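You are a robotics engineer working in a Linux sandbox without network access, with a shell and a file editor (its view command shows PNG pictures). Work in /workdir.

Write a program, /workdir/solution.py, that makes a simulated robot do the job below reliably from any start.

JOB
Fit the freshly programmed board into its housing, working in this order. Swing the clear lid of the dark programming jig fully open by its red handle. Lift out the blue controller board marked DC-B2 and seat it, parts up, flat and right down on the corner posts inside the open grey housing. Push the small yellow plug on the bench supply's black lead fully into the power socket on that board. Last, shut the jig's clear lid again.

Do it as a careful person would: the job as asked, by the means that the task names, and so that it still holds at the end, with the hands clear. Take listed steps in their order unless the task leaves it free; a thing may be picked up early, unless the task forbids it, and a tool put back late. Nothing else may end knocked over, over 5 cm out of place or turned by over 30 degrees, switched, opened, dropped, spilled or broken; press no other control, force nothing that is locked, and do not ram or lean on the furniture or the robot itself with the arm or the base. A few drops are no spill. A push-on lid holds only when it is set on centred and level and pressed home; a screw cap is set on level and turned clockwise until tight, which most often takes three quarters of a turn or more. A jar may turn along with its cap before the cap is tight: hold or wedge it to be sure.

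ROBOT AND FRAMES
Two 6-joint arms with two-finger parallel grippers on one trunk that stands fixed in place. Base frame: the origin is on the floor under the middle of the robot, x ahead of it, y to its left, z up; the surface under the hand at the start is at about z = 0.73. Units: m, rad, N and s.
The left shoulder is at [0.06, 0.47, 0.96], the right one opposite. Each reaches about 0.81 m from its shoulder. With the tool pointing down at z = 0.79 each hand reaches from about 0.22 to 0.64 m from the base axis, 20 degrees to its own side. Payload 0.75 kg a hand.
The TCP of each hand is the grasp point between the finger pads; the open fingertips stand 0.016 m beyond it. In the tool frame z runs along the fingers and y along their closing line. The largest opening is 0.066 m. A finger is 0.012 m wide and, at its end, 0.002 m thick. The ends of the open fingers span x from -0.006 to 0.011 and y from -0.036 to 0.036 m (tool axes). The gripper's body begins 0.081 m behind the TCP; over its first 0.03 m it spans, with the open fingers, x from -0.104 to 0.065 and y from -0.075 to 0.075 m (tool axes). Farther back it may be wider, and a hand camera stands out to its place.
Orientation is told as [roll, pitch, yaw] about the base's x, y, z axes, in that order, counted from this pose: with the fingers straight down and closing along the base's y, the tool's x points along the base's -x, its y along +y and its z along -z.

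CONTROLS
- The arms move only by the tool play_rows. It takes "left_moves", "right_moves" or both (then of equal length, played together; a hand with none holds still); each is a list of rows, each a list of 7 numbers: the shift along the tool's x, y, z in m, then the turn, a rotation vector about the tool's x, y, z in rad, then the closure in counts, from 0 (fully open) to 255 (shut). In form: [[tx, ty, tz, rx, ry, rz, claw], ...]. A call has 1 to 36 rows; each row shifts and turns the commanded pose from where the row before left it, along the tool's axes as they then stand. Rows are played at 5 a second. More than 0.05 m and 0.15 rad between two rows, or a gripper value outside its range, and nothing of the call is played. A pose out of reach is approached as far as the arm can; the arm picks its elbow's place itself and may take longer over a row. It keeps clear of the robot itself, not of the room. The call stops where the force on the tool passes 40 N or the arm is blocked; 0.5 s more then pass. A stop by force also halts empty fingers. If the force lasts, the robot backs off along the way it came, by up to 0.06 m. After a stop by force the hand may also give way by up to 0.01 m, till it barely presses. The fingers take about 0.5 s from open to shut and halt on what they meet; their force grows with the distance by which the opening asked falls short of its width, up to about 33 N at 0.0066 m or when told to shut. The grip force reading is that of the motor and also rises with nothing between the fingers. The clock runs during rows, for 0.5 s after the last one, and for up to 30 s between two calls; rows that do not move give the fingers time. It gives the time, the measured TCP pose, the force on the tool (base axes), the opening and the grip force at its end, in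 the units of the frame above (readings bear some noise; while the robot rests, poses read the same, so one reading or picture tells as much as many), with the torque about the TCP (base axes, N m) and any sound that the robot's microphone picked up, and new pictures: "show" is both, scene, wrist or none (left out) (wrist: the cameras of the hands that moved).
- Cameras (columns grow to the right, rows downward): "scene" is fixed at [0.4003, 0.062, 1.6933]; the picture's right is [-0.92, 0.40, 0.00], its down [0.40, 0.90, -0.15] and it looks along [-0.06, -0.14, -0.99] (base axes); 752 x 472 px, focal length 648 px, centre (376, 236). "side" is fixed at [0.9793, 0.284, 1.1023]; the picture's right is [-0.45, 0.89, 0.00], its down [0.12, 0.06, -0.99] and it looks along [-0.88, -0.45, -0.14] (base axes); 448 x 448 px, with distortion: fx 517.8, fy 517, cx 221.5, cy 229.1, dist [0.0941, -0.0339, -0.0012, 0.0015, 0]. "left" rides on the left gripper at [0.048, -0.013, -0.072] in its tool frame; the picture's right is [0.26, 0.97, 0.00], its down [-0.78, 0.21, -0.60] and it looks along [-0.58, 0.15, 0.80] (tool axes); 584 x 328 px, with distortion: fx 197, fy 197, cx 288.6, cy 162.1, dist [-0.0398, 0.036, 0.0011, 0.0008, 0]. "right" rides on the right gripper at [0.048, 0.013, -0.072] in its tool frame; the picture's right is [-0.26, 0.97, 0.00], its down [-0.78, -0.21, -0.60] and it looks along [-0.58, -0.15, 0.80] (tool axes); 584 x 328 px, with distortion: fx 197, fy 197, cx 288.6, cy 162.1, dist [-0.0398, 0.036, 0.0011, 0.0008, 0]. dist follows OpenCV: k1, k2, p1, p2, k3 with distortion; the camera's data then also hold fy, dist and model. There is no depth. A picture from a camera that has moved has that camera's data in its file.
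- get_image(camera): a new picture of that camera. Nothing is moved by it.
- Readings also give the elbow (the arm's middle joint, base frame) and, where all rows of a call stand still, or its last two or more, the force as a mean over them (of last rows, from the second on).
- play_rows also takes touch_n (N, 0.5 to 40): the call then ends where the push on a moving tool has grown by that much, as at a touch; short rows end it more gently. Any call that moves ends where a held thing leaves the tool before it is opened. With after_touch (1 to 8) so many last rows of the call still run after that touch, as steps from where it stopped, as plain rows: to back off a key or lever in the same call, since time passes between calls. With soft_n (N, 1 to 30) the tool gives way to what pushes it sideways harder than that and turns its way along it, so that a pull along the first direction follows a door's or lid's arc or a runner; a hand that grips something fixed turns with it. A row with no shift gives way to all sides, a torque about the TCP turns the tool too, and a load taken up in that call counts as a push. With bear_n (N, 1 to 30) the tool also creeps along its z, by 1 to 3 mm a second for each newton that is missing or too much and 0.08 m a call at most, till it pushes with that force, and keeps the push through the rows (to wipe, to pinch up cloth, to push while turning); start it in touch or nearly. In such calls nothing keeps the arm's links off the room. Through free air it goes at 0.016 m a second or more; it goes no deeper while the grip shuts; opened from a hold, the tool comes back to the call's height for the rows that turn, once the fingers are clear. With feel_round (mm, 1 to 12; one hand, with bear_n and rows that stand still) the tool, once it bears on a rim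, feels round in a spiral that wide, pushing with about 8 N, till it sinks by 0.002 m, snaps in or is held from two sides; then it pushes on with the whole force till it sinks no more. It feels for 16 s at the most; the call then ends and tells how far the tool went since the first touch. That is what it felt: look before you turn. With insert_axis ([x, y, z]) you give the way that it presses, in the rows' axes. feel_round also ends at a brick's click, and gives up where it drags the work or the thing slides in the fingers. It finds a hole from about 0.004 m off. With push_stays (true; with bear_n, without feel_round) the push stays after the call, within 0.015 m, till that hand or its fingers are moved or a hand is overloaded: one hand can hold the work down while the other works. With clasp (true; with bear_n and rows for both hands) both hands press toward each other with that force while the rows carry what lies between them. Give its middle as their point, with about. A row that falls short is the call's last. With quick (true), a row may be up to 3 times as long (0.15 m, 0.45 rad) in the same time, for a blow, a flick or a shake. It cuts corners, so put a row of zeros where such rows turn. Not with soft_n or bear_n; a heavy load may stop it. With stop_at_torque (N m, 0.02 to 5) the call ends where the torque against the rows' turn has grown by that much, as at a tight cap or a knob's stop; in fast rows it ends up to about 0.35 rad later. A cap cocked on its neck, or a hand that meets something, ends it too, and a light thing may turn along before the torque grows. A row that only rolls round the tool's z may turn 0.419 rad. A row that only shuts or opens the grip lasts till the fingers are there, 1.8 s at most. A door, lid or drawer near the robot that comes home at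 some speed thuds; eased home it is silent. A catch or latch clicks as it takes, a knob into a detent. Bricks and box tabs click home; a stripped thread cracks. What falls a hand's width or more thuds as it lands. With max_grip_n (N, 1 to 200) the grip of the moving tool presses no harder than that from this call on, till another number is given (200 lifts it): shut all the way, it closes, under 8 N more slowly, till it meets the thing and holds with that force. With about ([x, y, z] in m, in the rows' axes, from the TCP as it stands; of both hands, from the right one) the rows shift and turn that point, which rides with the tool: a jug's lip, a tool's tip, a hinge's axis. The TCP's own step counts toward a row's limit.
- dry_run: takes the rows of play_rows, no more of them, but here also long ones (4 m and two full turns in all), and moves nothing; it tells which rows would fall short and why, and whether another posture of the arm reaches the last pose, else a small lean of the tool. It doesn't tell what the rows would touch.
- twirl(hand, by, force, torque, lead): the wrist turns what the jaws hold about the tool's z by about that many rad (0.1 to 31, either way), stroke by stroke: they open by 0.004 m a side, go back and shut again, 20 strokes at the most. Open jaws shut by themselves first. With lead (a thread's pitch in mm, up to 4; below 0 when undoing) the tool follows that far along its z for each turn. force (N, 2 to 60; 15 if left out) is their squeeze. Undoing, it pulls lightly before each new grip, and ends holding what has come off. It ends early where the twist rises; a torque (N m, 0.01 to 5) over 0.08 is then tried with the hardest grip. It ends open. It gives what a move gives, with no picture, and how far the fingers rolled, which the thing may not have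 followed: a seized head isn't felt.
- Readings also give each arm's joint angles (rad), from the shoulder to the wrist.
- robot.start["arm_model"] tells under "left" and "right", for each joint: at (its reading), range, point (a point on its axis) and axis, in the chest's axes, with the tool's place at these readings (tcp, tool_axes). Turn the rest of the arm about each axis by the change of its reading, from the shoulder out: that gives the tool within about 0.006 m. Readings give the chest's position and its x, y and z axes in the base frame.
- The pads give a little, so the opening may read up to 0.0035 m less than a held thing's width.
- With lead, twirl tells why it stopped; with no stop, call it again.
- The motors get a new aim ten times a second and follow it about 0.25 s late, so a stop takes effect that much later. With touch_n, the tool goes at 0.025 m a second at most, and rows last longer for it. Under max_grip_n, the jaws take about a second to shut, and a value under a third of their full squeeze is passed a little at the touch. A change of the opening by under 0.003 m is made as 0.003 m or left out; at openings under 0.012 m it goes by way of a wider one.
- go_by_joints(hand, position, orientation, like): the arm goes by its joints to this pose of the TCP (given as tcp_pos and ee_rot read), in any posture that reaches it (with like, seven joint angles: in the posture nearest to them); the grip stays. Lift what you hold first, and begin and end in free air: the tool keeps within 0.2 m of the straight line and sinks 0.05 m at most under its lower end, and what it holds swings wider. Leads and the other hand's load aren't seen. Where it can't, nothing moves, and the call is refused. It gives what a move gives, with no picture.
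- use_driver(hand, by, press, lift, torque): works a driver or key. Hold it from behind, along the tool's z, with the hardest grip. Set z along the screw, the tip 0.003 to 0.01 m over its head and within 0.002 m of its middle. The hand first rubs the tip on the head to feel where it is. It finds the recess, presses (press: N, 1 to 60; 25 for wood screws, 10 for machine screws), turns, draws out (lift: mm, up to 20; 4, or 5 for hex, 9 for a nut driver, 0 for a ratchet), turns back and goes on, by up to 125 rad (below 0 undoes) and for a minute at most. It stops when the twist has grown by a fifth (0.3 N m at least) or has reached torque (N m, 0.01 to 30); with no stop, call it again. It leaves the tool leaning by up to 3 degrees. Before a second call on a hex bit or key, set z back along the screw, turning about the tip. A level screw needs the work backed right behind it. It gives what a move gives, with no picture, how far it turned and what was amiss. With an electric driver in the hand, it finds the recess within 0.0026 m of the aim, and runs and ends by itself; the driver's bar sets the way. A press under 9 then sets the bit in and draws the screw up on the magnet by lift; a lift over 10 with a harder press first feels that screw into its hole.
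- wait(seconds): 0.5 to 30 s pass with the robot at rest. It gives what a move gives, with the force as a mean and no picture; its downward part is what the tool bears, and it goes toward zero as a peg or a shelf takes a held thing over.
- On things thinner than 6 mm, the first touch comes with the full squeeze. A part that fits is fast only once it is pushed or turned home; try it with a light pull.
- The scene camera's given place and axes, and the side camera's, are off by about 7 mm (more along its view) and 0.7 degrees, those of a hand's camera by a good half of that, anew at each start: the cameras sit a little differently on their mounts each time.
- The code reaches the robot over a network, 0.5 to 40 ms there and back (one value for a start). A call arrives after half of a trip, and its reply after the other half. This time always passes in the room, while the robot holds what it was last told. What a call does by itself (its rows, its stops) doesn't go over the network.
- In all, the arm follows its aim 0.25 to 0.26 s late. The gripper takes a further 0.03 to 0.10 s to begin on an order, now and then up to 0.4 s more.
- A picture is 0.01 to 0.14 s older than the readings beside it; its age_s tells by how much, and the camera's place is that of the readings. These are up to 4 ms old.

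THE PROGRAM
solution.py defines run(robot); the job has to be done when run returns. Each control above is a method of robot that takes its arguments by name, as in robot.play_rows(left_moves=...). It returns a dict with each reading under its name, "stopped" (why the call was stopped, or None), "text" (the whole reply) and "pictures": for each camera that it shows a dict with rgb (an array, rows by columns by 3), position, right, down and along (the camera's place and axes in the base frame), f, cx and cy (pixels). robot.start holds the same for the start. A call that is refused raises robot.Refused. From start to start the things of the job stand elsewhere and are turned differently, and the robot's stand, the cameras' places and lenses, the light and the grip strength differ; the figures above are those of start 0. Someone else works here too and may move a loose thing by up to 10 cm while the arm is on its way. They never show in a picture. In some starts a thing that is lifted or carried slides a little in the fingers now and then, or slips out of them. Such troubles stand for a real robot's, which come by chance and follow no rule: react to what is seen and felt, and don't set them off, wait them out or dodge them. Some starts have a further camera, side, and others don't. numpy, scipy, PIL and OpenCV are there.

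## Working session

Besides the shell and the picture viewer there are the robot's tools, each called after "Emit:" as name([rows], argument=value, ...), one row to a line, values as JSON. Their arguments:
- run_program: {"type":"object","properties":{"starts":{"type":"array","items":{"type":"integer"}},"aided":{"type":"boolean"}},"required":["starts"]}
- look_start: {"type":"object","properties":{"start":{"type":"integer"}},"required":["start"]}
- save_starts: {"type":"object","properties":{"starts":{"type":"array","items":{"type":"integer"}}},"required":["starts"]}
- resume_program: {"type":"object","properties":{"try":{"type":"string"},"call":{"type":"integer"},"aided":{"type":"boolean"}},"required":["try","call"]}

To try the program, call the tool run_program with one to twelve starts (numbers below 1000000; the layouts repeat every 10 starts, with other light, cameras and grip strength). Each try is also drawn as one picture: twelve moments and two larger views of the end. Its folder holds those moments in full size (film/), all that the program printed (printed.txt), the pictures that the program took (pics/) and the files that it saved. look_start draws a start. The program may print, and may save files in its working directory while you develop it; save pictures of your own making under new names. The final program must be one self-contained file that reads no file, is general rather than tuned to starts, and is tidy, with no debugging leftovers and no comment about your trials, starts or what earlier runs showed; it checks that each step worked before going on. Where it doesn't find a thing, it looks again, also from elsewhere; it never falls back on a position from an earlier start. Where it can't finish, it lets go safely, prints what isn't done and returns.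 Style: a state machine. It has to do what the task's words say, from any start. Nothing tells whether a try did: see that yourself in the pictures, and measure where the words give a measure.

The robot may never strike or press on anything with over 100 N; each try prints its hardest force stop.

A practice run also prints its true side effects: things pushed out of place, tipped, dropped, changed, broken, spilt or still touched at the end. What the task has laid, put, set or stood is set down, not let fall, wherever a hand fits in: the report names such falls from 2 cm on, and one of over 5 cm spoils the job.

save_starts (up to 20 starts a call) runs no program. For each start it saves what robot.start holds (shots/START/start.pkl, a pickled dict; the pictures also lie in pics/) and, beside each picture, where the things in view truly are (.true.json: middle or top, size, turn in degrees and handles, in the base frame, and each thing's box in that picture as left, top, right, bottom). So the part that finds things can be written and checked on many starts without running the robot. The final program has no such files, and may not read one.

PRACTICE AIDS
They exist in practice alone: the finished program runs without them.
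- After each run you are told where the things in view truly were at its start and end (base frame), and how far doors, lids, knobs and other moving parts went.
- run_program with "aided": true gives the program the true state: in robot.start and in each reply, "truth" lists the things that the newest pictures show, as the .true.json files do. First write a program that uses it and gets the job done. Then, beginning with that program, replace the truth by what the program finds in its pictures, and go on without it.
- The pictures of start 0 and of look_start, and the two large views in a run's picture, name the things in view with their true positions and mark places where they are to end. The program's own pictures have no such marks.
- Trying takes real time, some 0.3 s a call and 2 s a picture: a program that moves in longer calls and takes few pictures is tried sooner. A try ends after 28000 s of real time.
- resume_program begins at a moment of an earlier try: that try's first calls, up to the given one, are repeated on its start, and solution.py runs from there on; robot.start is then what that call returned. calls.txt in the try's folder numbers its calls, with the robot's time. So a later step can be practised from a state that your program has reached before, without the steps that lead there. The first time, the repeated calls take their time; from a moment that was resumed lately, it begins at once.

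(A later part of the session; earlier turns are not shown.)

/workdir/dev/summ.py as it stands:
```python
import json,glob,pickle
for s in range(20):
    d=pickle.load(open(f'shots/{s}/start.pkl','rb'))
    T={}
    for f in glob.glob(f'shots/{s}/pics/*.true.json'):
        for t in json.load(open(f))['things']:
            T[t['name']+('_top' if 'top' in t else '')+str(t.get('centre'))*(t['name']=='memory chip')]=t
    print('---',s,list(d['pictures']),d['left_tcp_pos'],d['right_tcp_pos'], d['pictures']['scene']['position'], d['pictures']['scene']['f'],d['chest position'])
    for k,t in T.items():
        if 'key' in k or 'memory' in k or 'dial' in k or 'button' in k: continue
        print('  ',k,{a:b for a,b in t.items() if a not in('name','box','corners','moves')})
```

View /workdir/view/sc0.png

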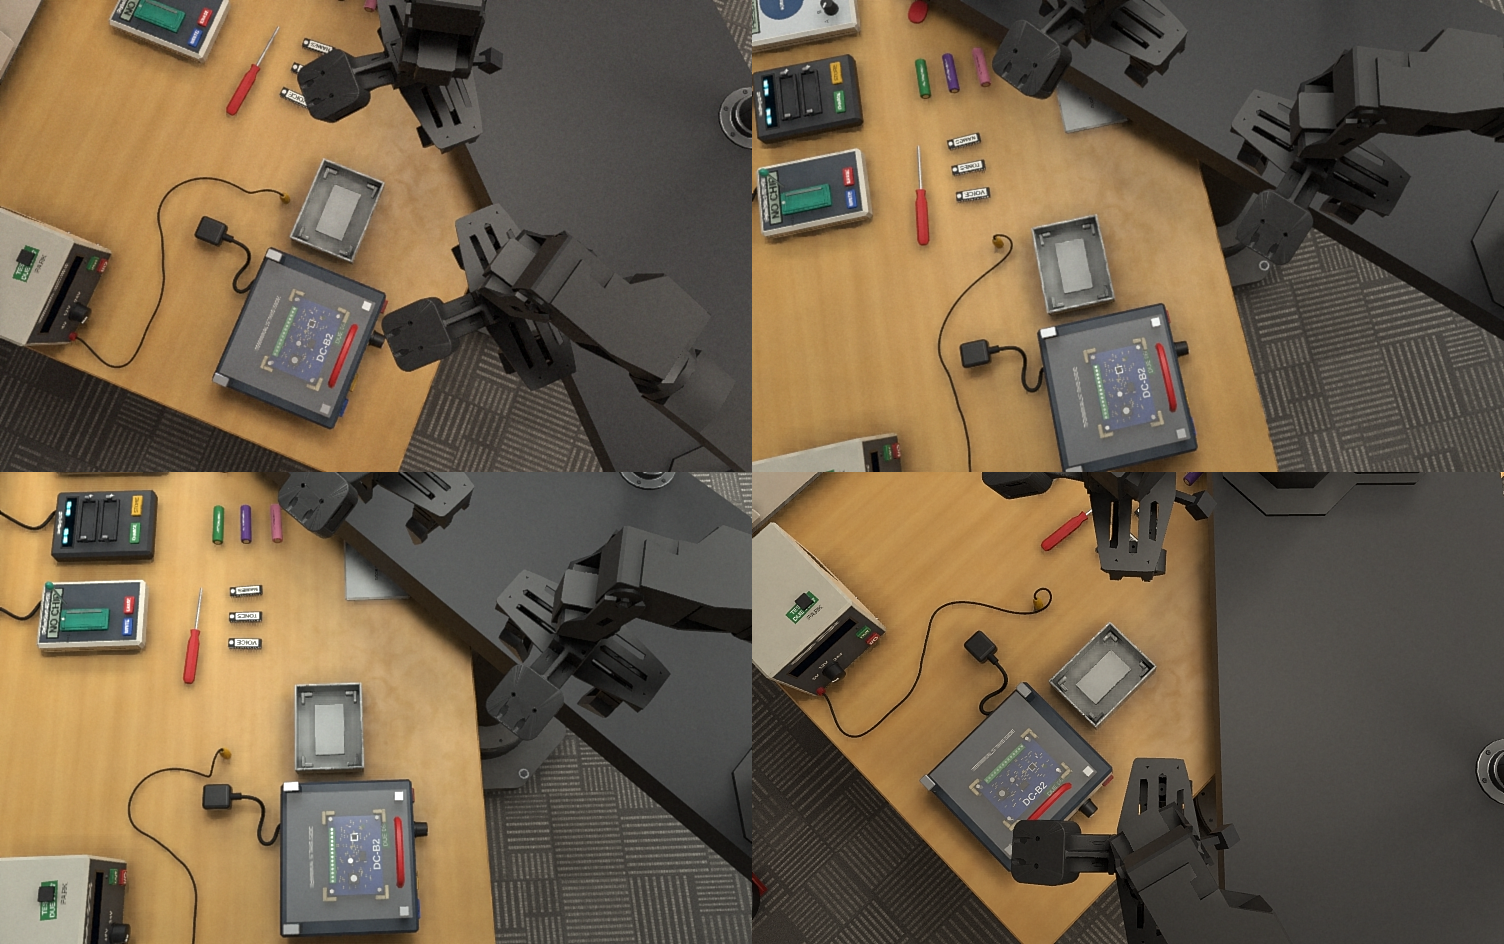

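View /workdir/view/sc1.png

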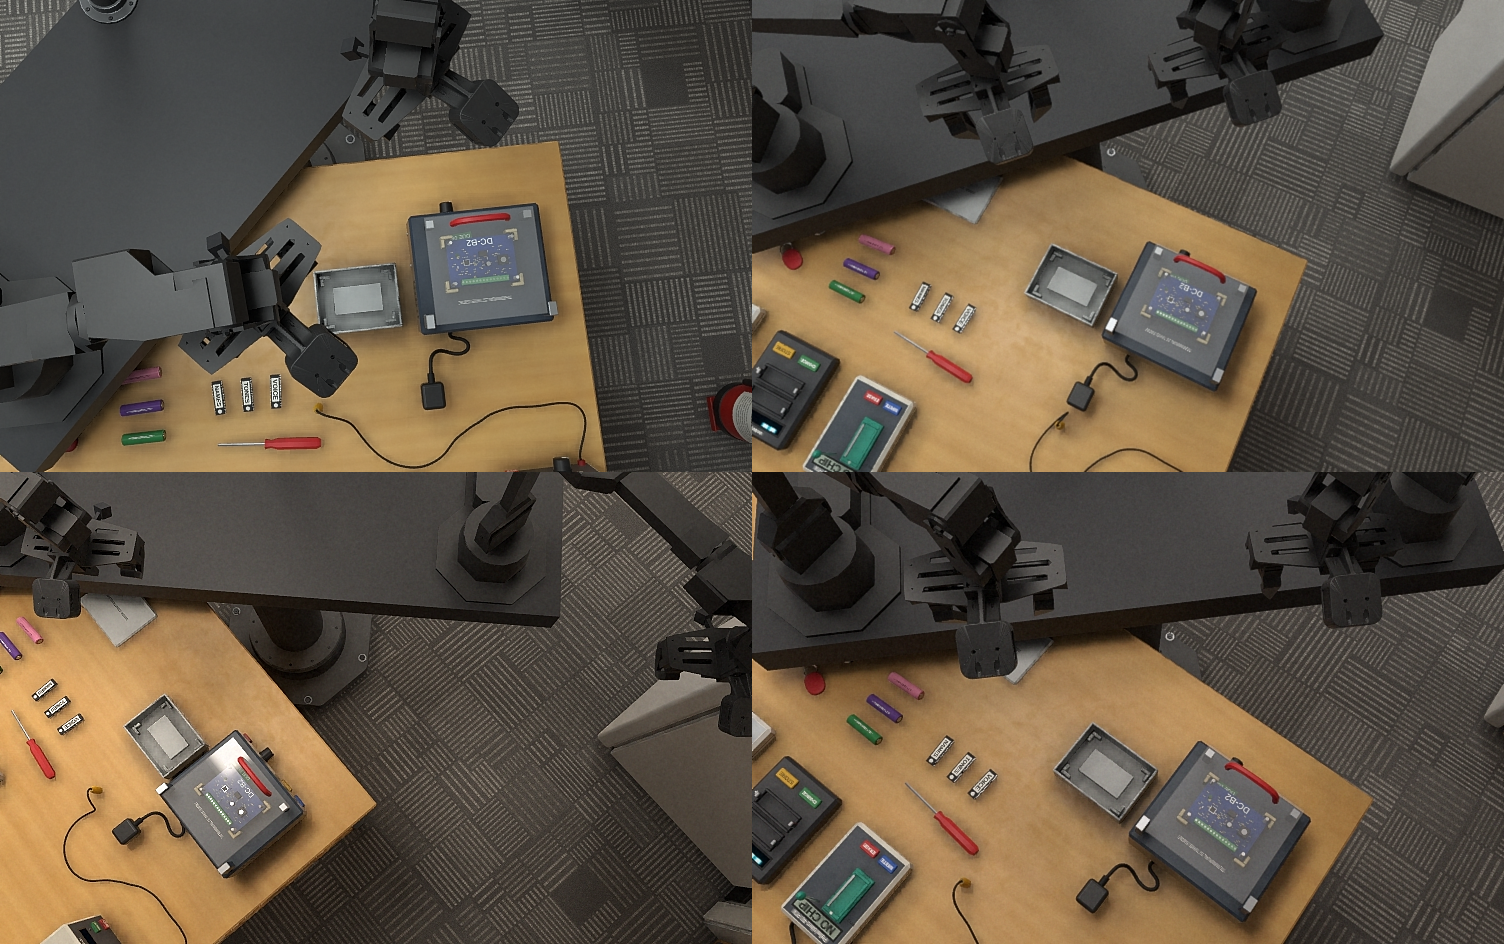

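View /workdir/view/sc2.png

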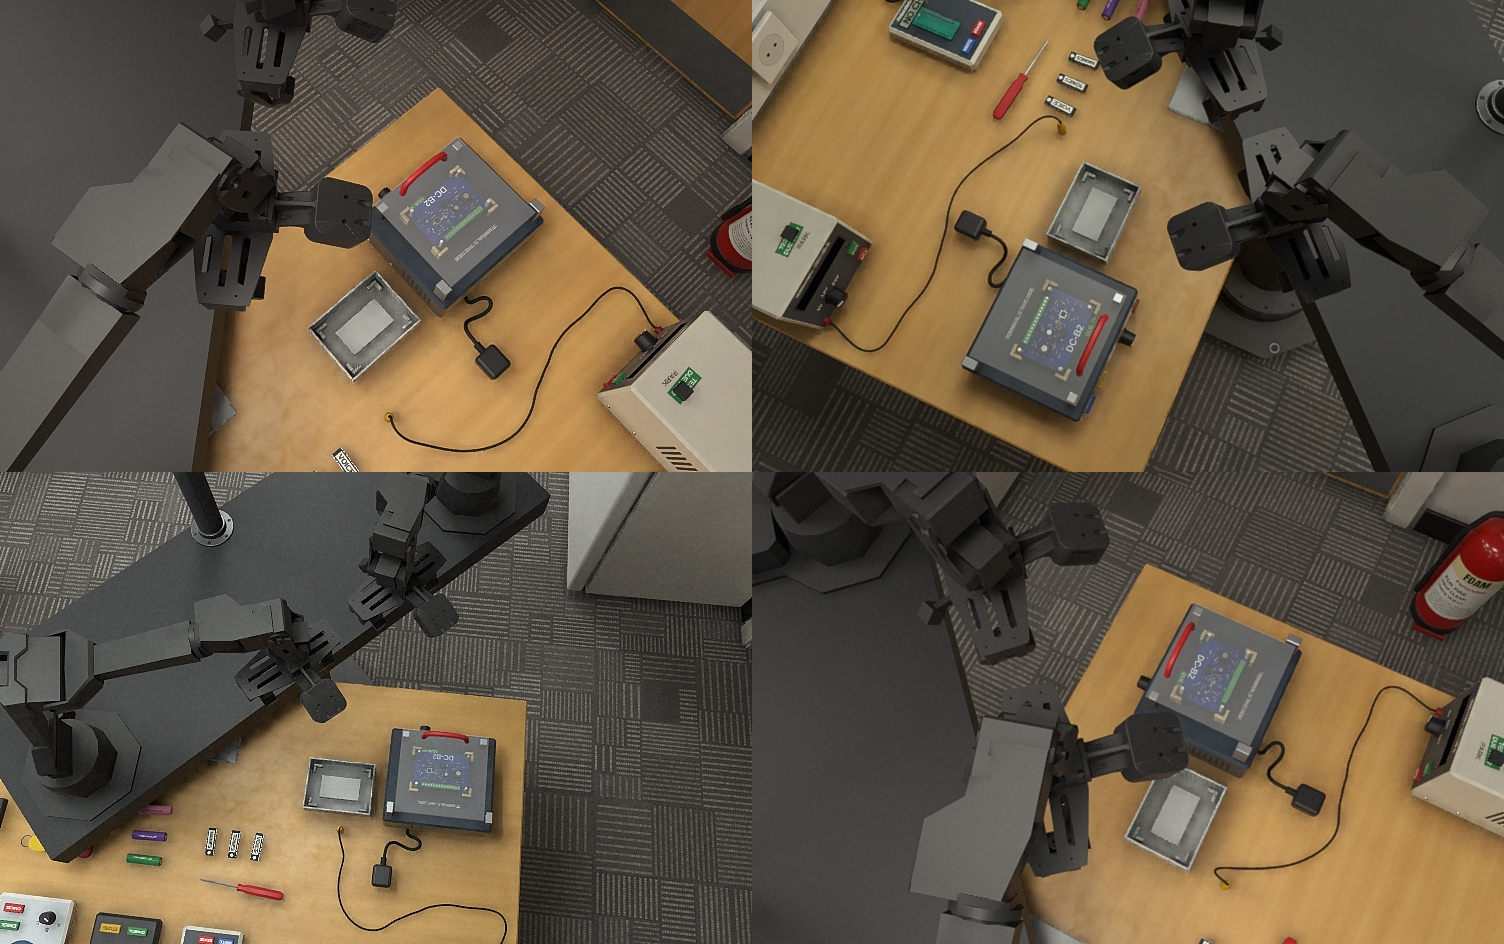

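```bash
cd /workdir; python3 -c "
from PIL import Image
a=Image.open('shots/2/pics/000_scene.png').crop((180,190,450,472)).resize((1080,1128),Image.LANCZOS); a.save('view/a.png')
W=Image.new('RGB',(448*3,448*2))
for i,s in enumerate([1,2,3,4,5,6]): W.paste(Image.open(f'shots/{s}/pics/000_side.png'),((i%3)*448,(i//3)*448))
W.save('view/b.png')
"; python3 dev/summ.py | grep -- '^---'
```

```text
--- 0 ['scene', 'right', 'left', 'side'] [0.2772, 0.0863, 1.0859] [0.2605, -0.1272, 1.0867] [0.4003 0.062  1.6933] 648.4 [-0.0001, -0.0, 0.9599]
--- 1 ['scene', 'right', 'left', 'side'] [0.2665, 0.115, 1.0863] [0.27, -0.1075, 1.119] [0.5227 0.0812 1.6978] 648.4 [-0.0001, -0.0001, 0.9601]
--- 2 ['scene', 'right', 'left', 'side'] [0.2672, 0.1136, 1.0866] [0.2678, -0.1115, 1.1264] [0.5338 0.1225 1.6877] 648.4 [-0.0, -0.0001, 0.9603]
--- 3 ['scene', 'right', 'left', 'side'] [0.2774, 0.0867, 1.0862] [0.2902, -0.2035, 1.1475] [0.3035 0.0639 1.7191] 648.4 [0.0001, 0.0001, 0.9599]
--- 4 ['scene', 'right', 'left', 'side'] [0.2795, 0.0792, 1.0856] [0.3084, -0.1744, 1.0866] [ 0.3996 -0.1078  1.7485] 624.5 [-0.0001, -0.0002, 0.9599]
--- 5 ['scene', 'right', 'left', 'side'] [0.3165, 0.16, 1.0864] [0.2748, -0.0934, 1.0859] [ 0.6557 -0.0628  1.7029] 561.5 [-0.0003, -0.0, 0.9598]
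--- 6 ['scene', 'right', 'left', 'side'] [0.3367, 0.7083, 1.0768] [0.2646, -0.1192, 1.0868] [0.5957 0.3028 1.9357] 623.3 [0.0, 0.0001, 0.96]
--- 7 ['scene', 'right', 'left', 'side'] [0.314, 0.1646, 1.0862] [0.3123, -0.168, 1.1067] [ 0.6653 -0.0863  1.7392] 648.4 [0.0001, 0.0, 0.9601]
--- 8 ['scene', 'right', 'left', 'side'] [0.2786, 0.0813, 1.0852] [0.268, -0.1109, 1.0864] [ 0.3929 -0.2864  1.6846] 648.4 [0.0001, 0.0001, 0.96]
--- 9 ['scene', 'right', 'left', 'side'] [0.2727, 0.0997, 1.0862] [0.278, -0.0825, 1.0851] [0.4672 0.1916 1.7072] 648.4 [0.0, -0.0002, 0.9601]
--- 10 ['scene', 'right', 'left', 'side'] [0.274, 0.0965, 1.0858] [0.2727, -0.0992, 1.0861] [ 0.6288 -0.2106  1.9949] 648.4 [-0.0001, -0.0001, 0.9599]
--- 11 ['scene', 'right', 'left', 'side'] [0.2701, 0.1074, 1.0861] [0.2778, -0.0849, 1.0854] [ 0.3125 -0.2012  1.6888] 648.4 [-0.0, -0.0001, 0.9598]
--- 12 ['scene', 'right', 'left', 'side'] [0.3062, 0.1794, 1.1218] [0.2782, -0.0811, 1.0855] [ 0.5751 -0.2169  1.6648] 549.5 [0.0001, -0.0001, 0.96]
--- 13 ['scene', 'right', 'left', 'side'] [0.2828, 0.0668, 1.0857] [0.2618, -0.1259, 1.0857] [ 0.5149 -0.1788  2.061 ] 648.4 [-0.0002, -0.0002, 0.96]
--- 14 ['scene', 'right', 'left', 'side'] [0.3412, 0.7026, 1.0719] [0.31, -0.1713, 1.0864] [0.6329 0.2913 1.9067] 648.4 [-0.0001, -0.0, 0.9599]
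--- 15 ['scene', 'right', 'left', 'side'] [0.2624, 0.1249, 1.1265] [0.2703, -0.1052, 1.0862] [0.4729 0.0261 1.7358] 648.4 [0.0001, 0.0002, 0.96]
--- 16 ['scene', 'right', 'left', 'side'] [0.2717, 0.1036, 1.0868] [0.2679, -0.1117, 1.1118] [ 0.4966 -0.2789  1.6928] 611.6 [-0.0, -0.0, 0.96]
--- 17 ['scene', 'right', 'left', 'side'] [0.2711, 0.1041, 1.086] [0.2769, -0.087, 1.0855] [ 0.5278 -0.0167  1.7678] 648.4 [0.0003, 0.0002, 0.9602]
--- 18 ['scene', 'right', 'left', 'side'] [0.2641, 0.1206, 1.0856] [0.3136, -0.1651, 1.0869] [0.2926 0.0508 1.7207] 648.4 [-0.0001, -0.0, 0.96]
--- 19 ['scene', 'right', 'left', 'side'] [0.3163, 0.1599, 1.0867] [0.2684, -0.1106, 1.0859] [ 0.4846 -0.2295  1.698 ] 616.0 [0.0, 0.0, 0.9601]
```

View /workdir/view/a.png

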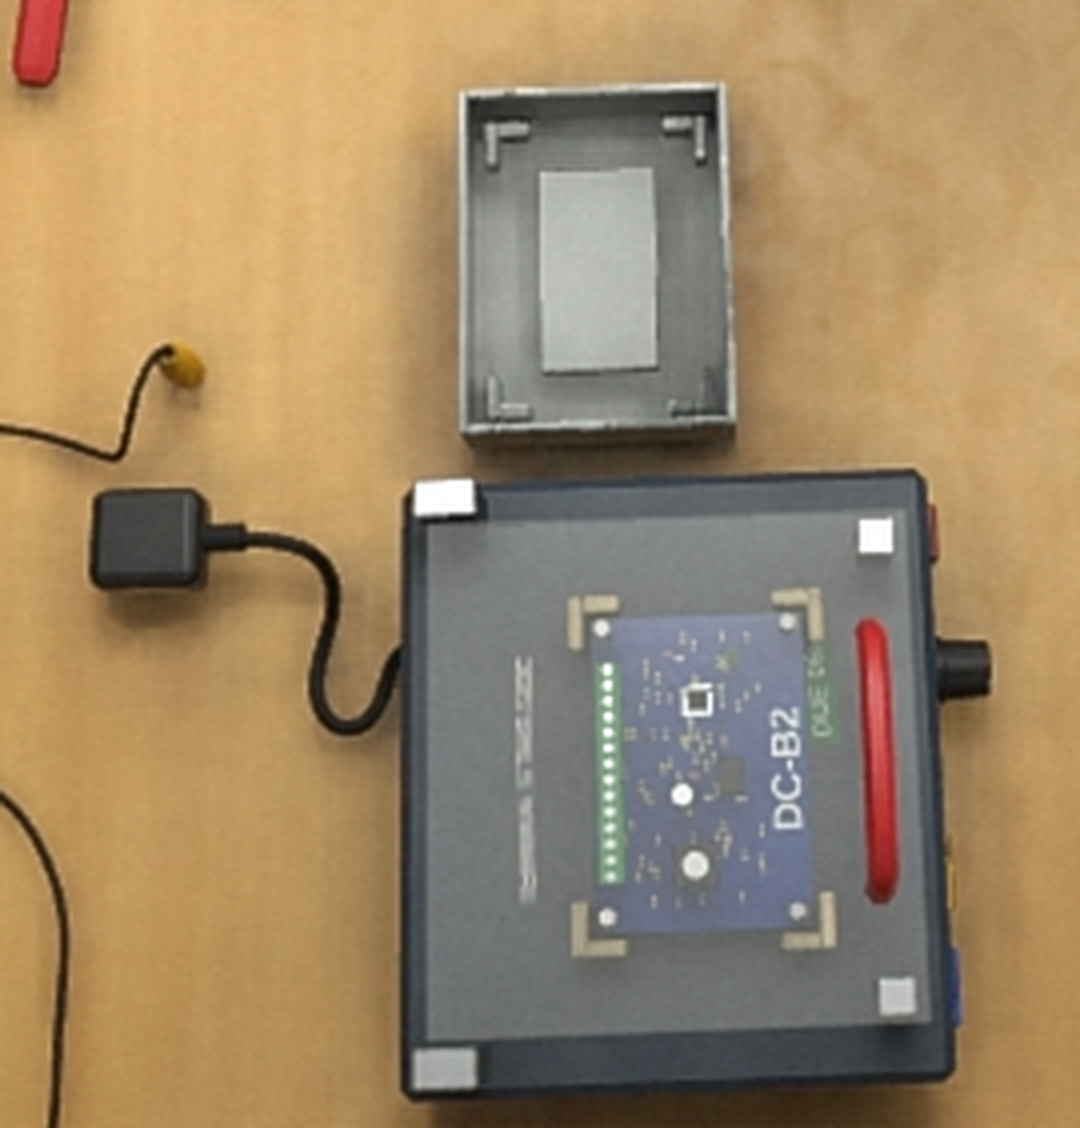

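View /workdir/view/b.png

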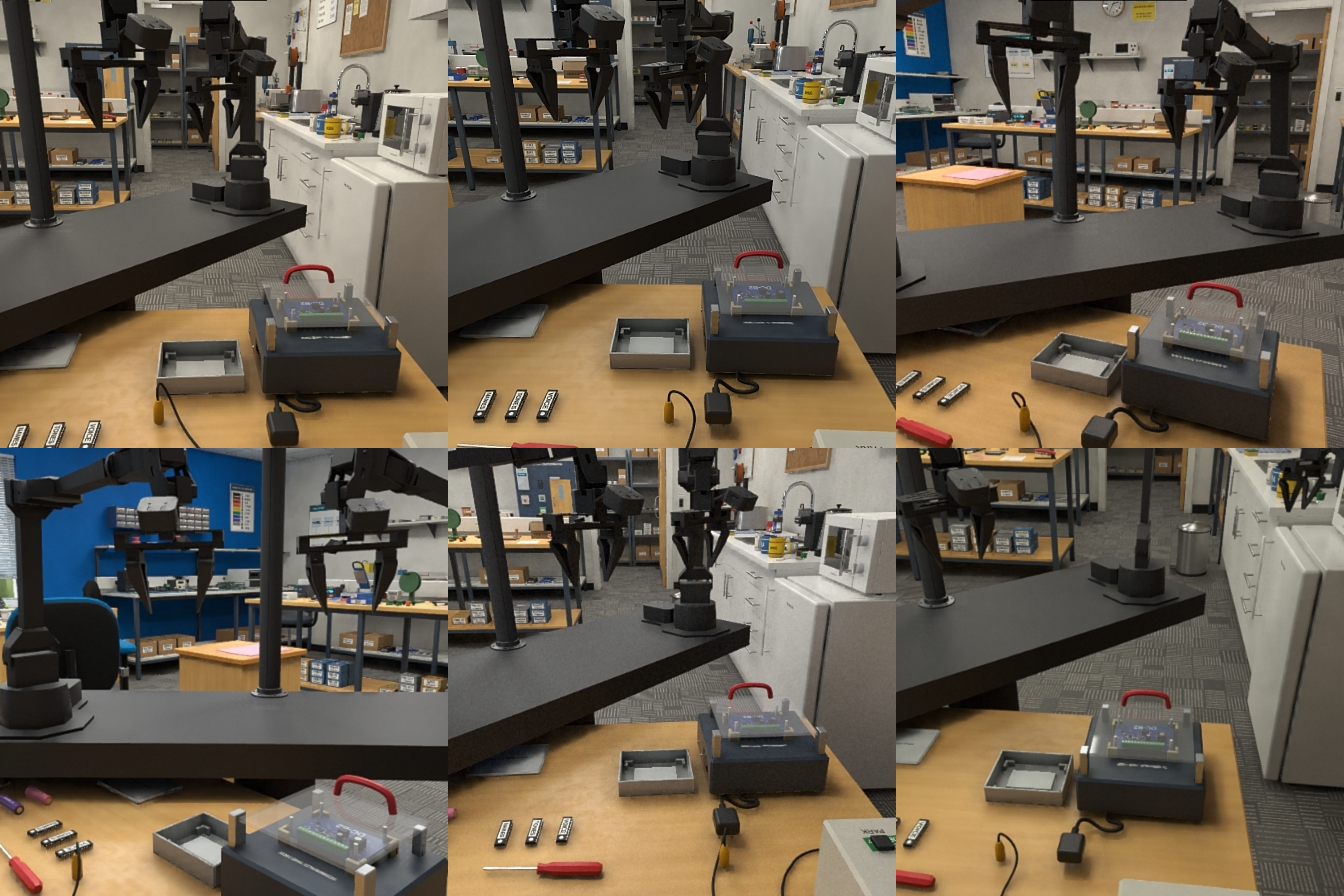

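```bash
cd /workdir; cat > solution.py <<'E'
import numpy as np, os, sys, time, pickle
from scipy.spatial.transform import Rotation as Rot
def run(robot):
    print(os.getcwd(), os.listdir('.'), os.path.exists('/workdir/dev'), sys.version, [a for a in dir(robot) if not a.startswith('_')])
    def show(tag,r):
        print(tag, r['clock'], r['stopped'], r['left_tcp_pos'], r['left_ee_rot'], r['left_wrist_force'], r['left_width'], r['left_grip_force'], r['left_joint angles'])
    show('start',robot.start)
    print(robot.start.keys())
    r=robot.play_rows(left_moves=[[0,0,0,0,0,0,0]]*2); show('zero',r); print(r['text']); print(r.keys())
    for i in range(3):
        r=robot.play_rows(left_moves=[[0,0,0,0,0,0,0]]*2); show('zero',r)
    r=robot.play_rows(left_moves=[[-0.02,0,0,0,0,0,0]]*4); show('x+.08',r)
    for i in range(3):
        r=robot.play_rows(left_moves=[[0,0,0,0,0,0,0]]*2); show('zero',r)
    for i in range(8):
        r=robot.play_rows(left_moves=[[-0.001,0,0,0,0,0,0]]); show('x+.001',r)
    for i in range(10):
        r=robot.play_rows(left_moves=[[0.001,0,0,0,0,0,0]]); show('x-.001',r)
    for i in range(8):
        r=robot.play_rows(left_moves=[[0,0,0.001,0,0,0,0]]); show('z-.001',r)
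    for i in range(10):
        r=robot.play_rows(left_moves=[[0,0,-0.001,0,0,0,0]]); show('z+.001',r)
    for i in range(8):
        r=robot.play_rows(left_moves=[[0,0.001,0,0,0,0,0]]); show('y+.001',r)
    for i in range(10):
        r=robot.play_rows(left_moves=[[0,-0.001,0,0,0,0,0]]); show('y-.001',r)
    r=robot.play_rows(left_moves=[[0,0,0.02,0,0,0,0]]*4,show='both'); show('z-.08',r)
    print(r['text'])
    print(r.get('truth'))
    for c in (64,128,192,220,240,255,0):
        r=robot.play_rows(left_moves=[[0,0,0,0,0,0,c]]*3, show='wrist' if c in (128,220,255) else 'none'); show('claw %d'%c,r)
    r=robot.dry_run(left_moves=[[-0.3,0,0,0,0,0,0]]); print(r)
    r=robot.get_image(camera='left'); print(r.keys(), r['text'])
    r=robot.wait(seconds=1); print(r['text'])
E
```

```text
(no output)
```

Emit:
run_program(starts=[0], aided=true)

```text
start 0: the program ran to its end; ended at 60 s after 73 calls; force stops 0; side effects: none; picture: runs/002_start0/film.png
truly, at the start (base frame, m): programming jig lid middle [0.487, 0.036, 0.843], turned to -0.0 degrees (shut 0.0, open 95.0); controller board middle [0.484, 0.039, 0.823], turned -135.0 degrees; controller housing top [0.375, -0.12, 0.741], turned -135.0 degrees; supply lead plug middle [0.441, -0.17, 0.748], turned -67.0 degrees; programming jig power button middle [0.367, 0.039, 0.758], slid to -0.0 (shut 0.0, open 0.002); firmware dial middle [0.395, 0.078, 0.76], turned to 0.0 degrees (shut 0.0, open 90.0); controller housing middle [0.375, -0.12, 0.746], turned -135.0 degrees; jig test key middle [0.45, 0.121, 0.75], slid to -0.0 (shut 0.0, open 0.002); programming jig middle [0.491, 0.032, 0.788], turned -135.0 degrees; jig program key middle [0.477, 0.148, 0.75], slid to -0.0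 (shut 0.0, open 0.002); housing cover middle [0.12, -0.262, 0.734], turned -135.0 degrees; memory chip middle [0.365, -0.314, 0.734], turned -138.0 degrees; memory chip middle [0.333, -0.346, 0.734], turned -135.0 degrees; memory chip middle [0.301, -0.378, 0.734], turned -132.0 degrees; programming jig cord middle [0.537, -0.094, 0.746]; programming jig plug middle [0.558, -0.163, 0.751], turned -135.0 degrees
truly, at the end (base frame, m): programming jig lid middle [0.487, 0.036, 0.843], turned to -0.0 degrees (shut 0.0, open 95.0); controller board middle [0.484, 0.039, 0.823], turned -135.0 degrees; controller housing top [0.375, -0.12, 0.741], turned -135.0 degrees; supply lead plug middle [0.441, -0.17, 0.748], turned -67.0 degrees; firmware dial middle [0.395, 0.078, 0.76], turned to 0.0 degrees (shut 0.0, open 90.0); programming jig power button middle [0.367, 0.039, 0.758], slid to -0.0 (shut 0.0, open 0.002); jig test key middle [0.45, 0.121, 0.75], slid to -0.0 (shut 0.0, open 0.002); programming jig middle [0.491, 0.032, 0.788], turned -135.0 degrees; jig program key middle [0.477, 0.148, 0.75], slid to -0.0 (shut 0.0, open 0.002); controller housing middle [0.375, -0.12, 0.746], turned -135.0 degrees; programming jig cord middle [0.537, -0.094, 0.746]; programming jig plug middle [0.558, -0.163, 0.751], turned -135.0 degrees; housing cover middle [0.12, -0.262, 0.734], turned -135.0 degrees; memory chip middle [0.365, -0.314, 0.734], turned -138.0 degrees; memory chip middle [0.333, -0.346, 0.734], turned -135.0 degrees; memory chip middle [0.301, -0.378, 0.734], turned -132.0 degrees
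truly, parts that move: programming jig lid turns from 0 (shut) to 95 (open) degrees: -0 at the start, -0 to -0 on the way, -0 at the end; programming jig power button slides from 0 (shut) to 2 (open) mm: -0 at the start, -0 to -0 on the way, -0 at the end; firmware dial turns from 0 (shut) to 90 (open) degrees: 0 at the start, 0 to 0 on the way, 0 at the end; jig test key slides from 0 (shut) to 2 (open) mm: -0 at the start, -0 to -0 on the way, -0 at the end; jig program key slides from 0 (shut) to 2 (open) mm: -0 at the start, -0 to -0 on the way, -0 at the end
': [0.71, -0.71, 0.0], 'now': -0.0, 'shut_open': [0.0, 0.002]}, {'name': 'jig test key', 'centre': [0.45, 0.121, 0.75], 'handles': [[0.448, 0.123, 0.75]], 'moves': 'slides', 'axis': [0.71, -0.71, 0.0], 'now': -0.0, 'shut_open': [0.0, 0.002]}, {'name': 'programming jig', 'centre': [0.491, 0.032, 0.788], 'size': [0.2, 0.18, 0.117], 'yaw': -135.0, 'tilt': 0, 'foot_top_z': [0.73, 0.847]}, {'name': 'jig program key', 'centre': [0.477, 0.148, 0.75], 'handles': [[0.475, 0.15, 0.75]], 'moves': 'slides', 'axis': [0.71, -0.71, 0.0], 'now': -0.0, 'shut_open': [0.0, 0.002]}, {'name': 'controller housing', 'centre': [0.375, -0.12, 0.746], 'size': [0.13, 0.1, 0.032], 'yaw': -135.0, 'tilt': 0, 'foot_top_z': [0.73, 0.762]}, {'name': 'programming jig cord', 'centre': [0.537, -0.094, 0.746], 'corners': [[0.537, -0.141, 0.762], [0.555, -0.065, 0.739], [0.52, -0.068, 0.744], [0.537, -0.141, 0.762]], 'top_z': 0.763}, {'name': 'programming jig plug', 'centre': [0.558, -0.163, 0.751], 'size': [0.036, 0.04, 0.043], 'yaw': -135.0, 'tilt': 1, 'foot_top_z': [0.73, 0.773]}, {'name': 'housing cover', 'centre': [0.12, -0.262, 0.734], 'size': [0.134, 0.104, 0.008], 'yaw': -135.0, 'tilt': 0, 'foot_top_z': [0.73, 0.738]}, {'name': 'memory chip',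 'centre': [0.365, -0.314, 0.734], 'size': [0.016, 0.052, 0.009], 'yaw': -138.0, 'tilt': 0, 'foot_top_z': [0.73, 0.739]}, {'name': 'memory chip', 'centre': [0.333, -0.346, 0.734], 'size': [0.016, 0.052, 0.009], 'yaw': -135.0, 'tilt': 0, 'foot_top_z': [0.73, 0.739]}, {'name': 'memory chip', 'centre': [0.301, -0.378, 0.734], 'size': [0.016, 0.052, 0.009], 'yaw': -132.0, 'tilt': 0, 'foot_top_z': [0.73, 0.739]}], 'pictures': {}}
dict_keys(['stopped', 'text', 'taken', 'truth', 'pictures']) taken
clock: 59.9
left_tcp_pos: [0.3562, 0.0846, 0.9965]
left_ee_rot: [0.028, 0.019, -0.002]
left_wrist_force: [4.7, -6.7, -2.0]
left_mean force: [5.29, -6.17, -2.4]
left_torque: [-0.17, -0.02, 0.01]
left_width: 0.0658
left_grip_force: 0.2
left_joint angles: [0.916, 0.487, 0.0, 1.089, -0.002, 1.6, 0.915]
left_elbow: [0.1771, 0.3168, 1.1972]
right_tcp_pos: [0.2604, -0.1274, 1.0866]
right_ee_rot: [-0.008, 0.008, 0.0]
right_wrist_force: [0.0, 1.5, 0.1]
right_mean force: [-0.17, -0.25, 0.21]
right_torque: [-0.02, -0.01, -0.03]
right_width: 0.0659
right_grip_force: 0.1
right_joint angles: [1.04, 0.143, 0.0, 1.302, 0.003, 1.709, 1.04]
right_elbow: [0.111, -0.3818, 1.248]
chest position: [-0.0001, -0.0, 0.9599]
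chest axes: [[1.0, 0.0, 0.0], [0.0, 1.0, 0.0], [0.0, 0.0, 1.0]]
```

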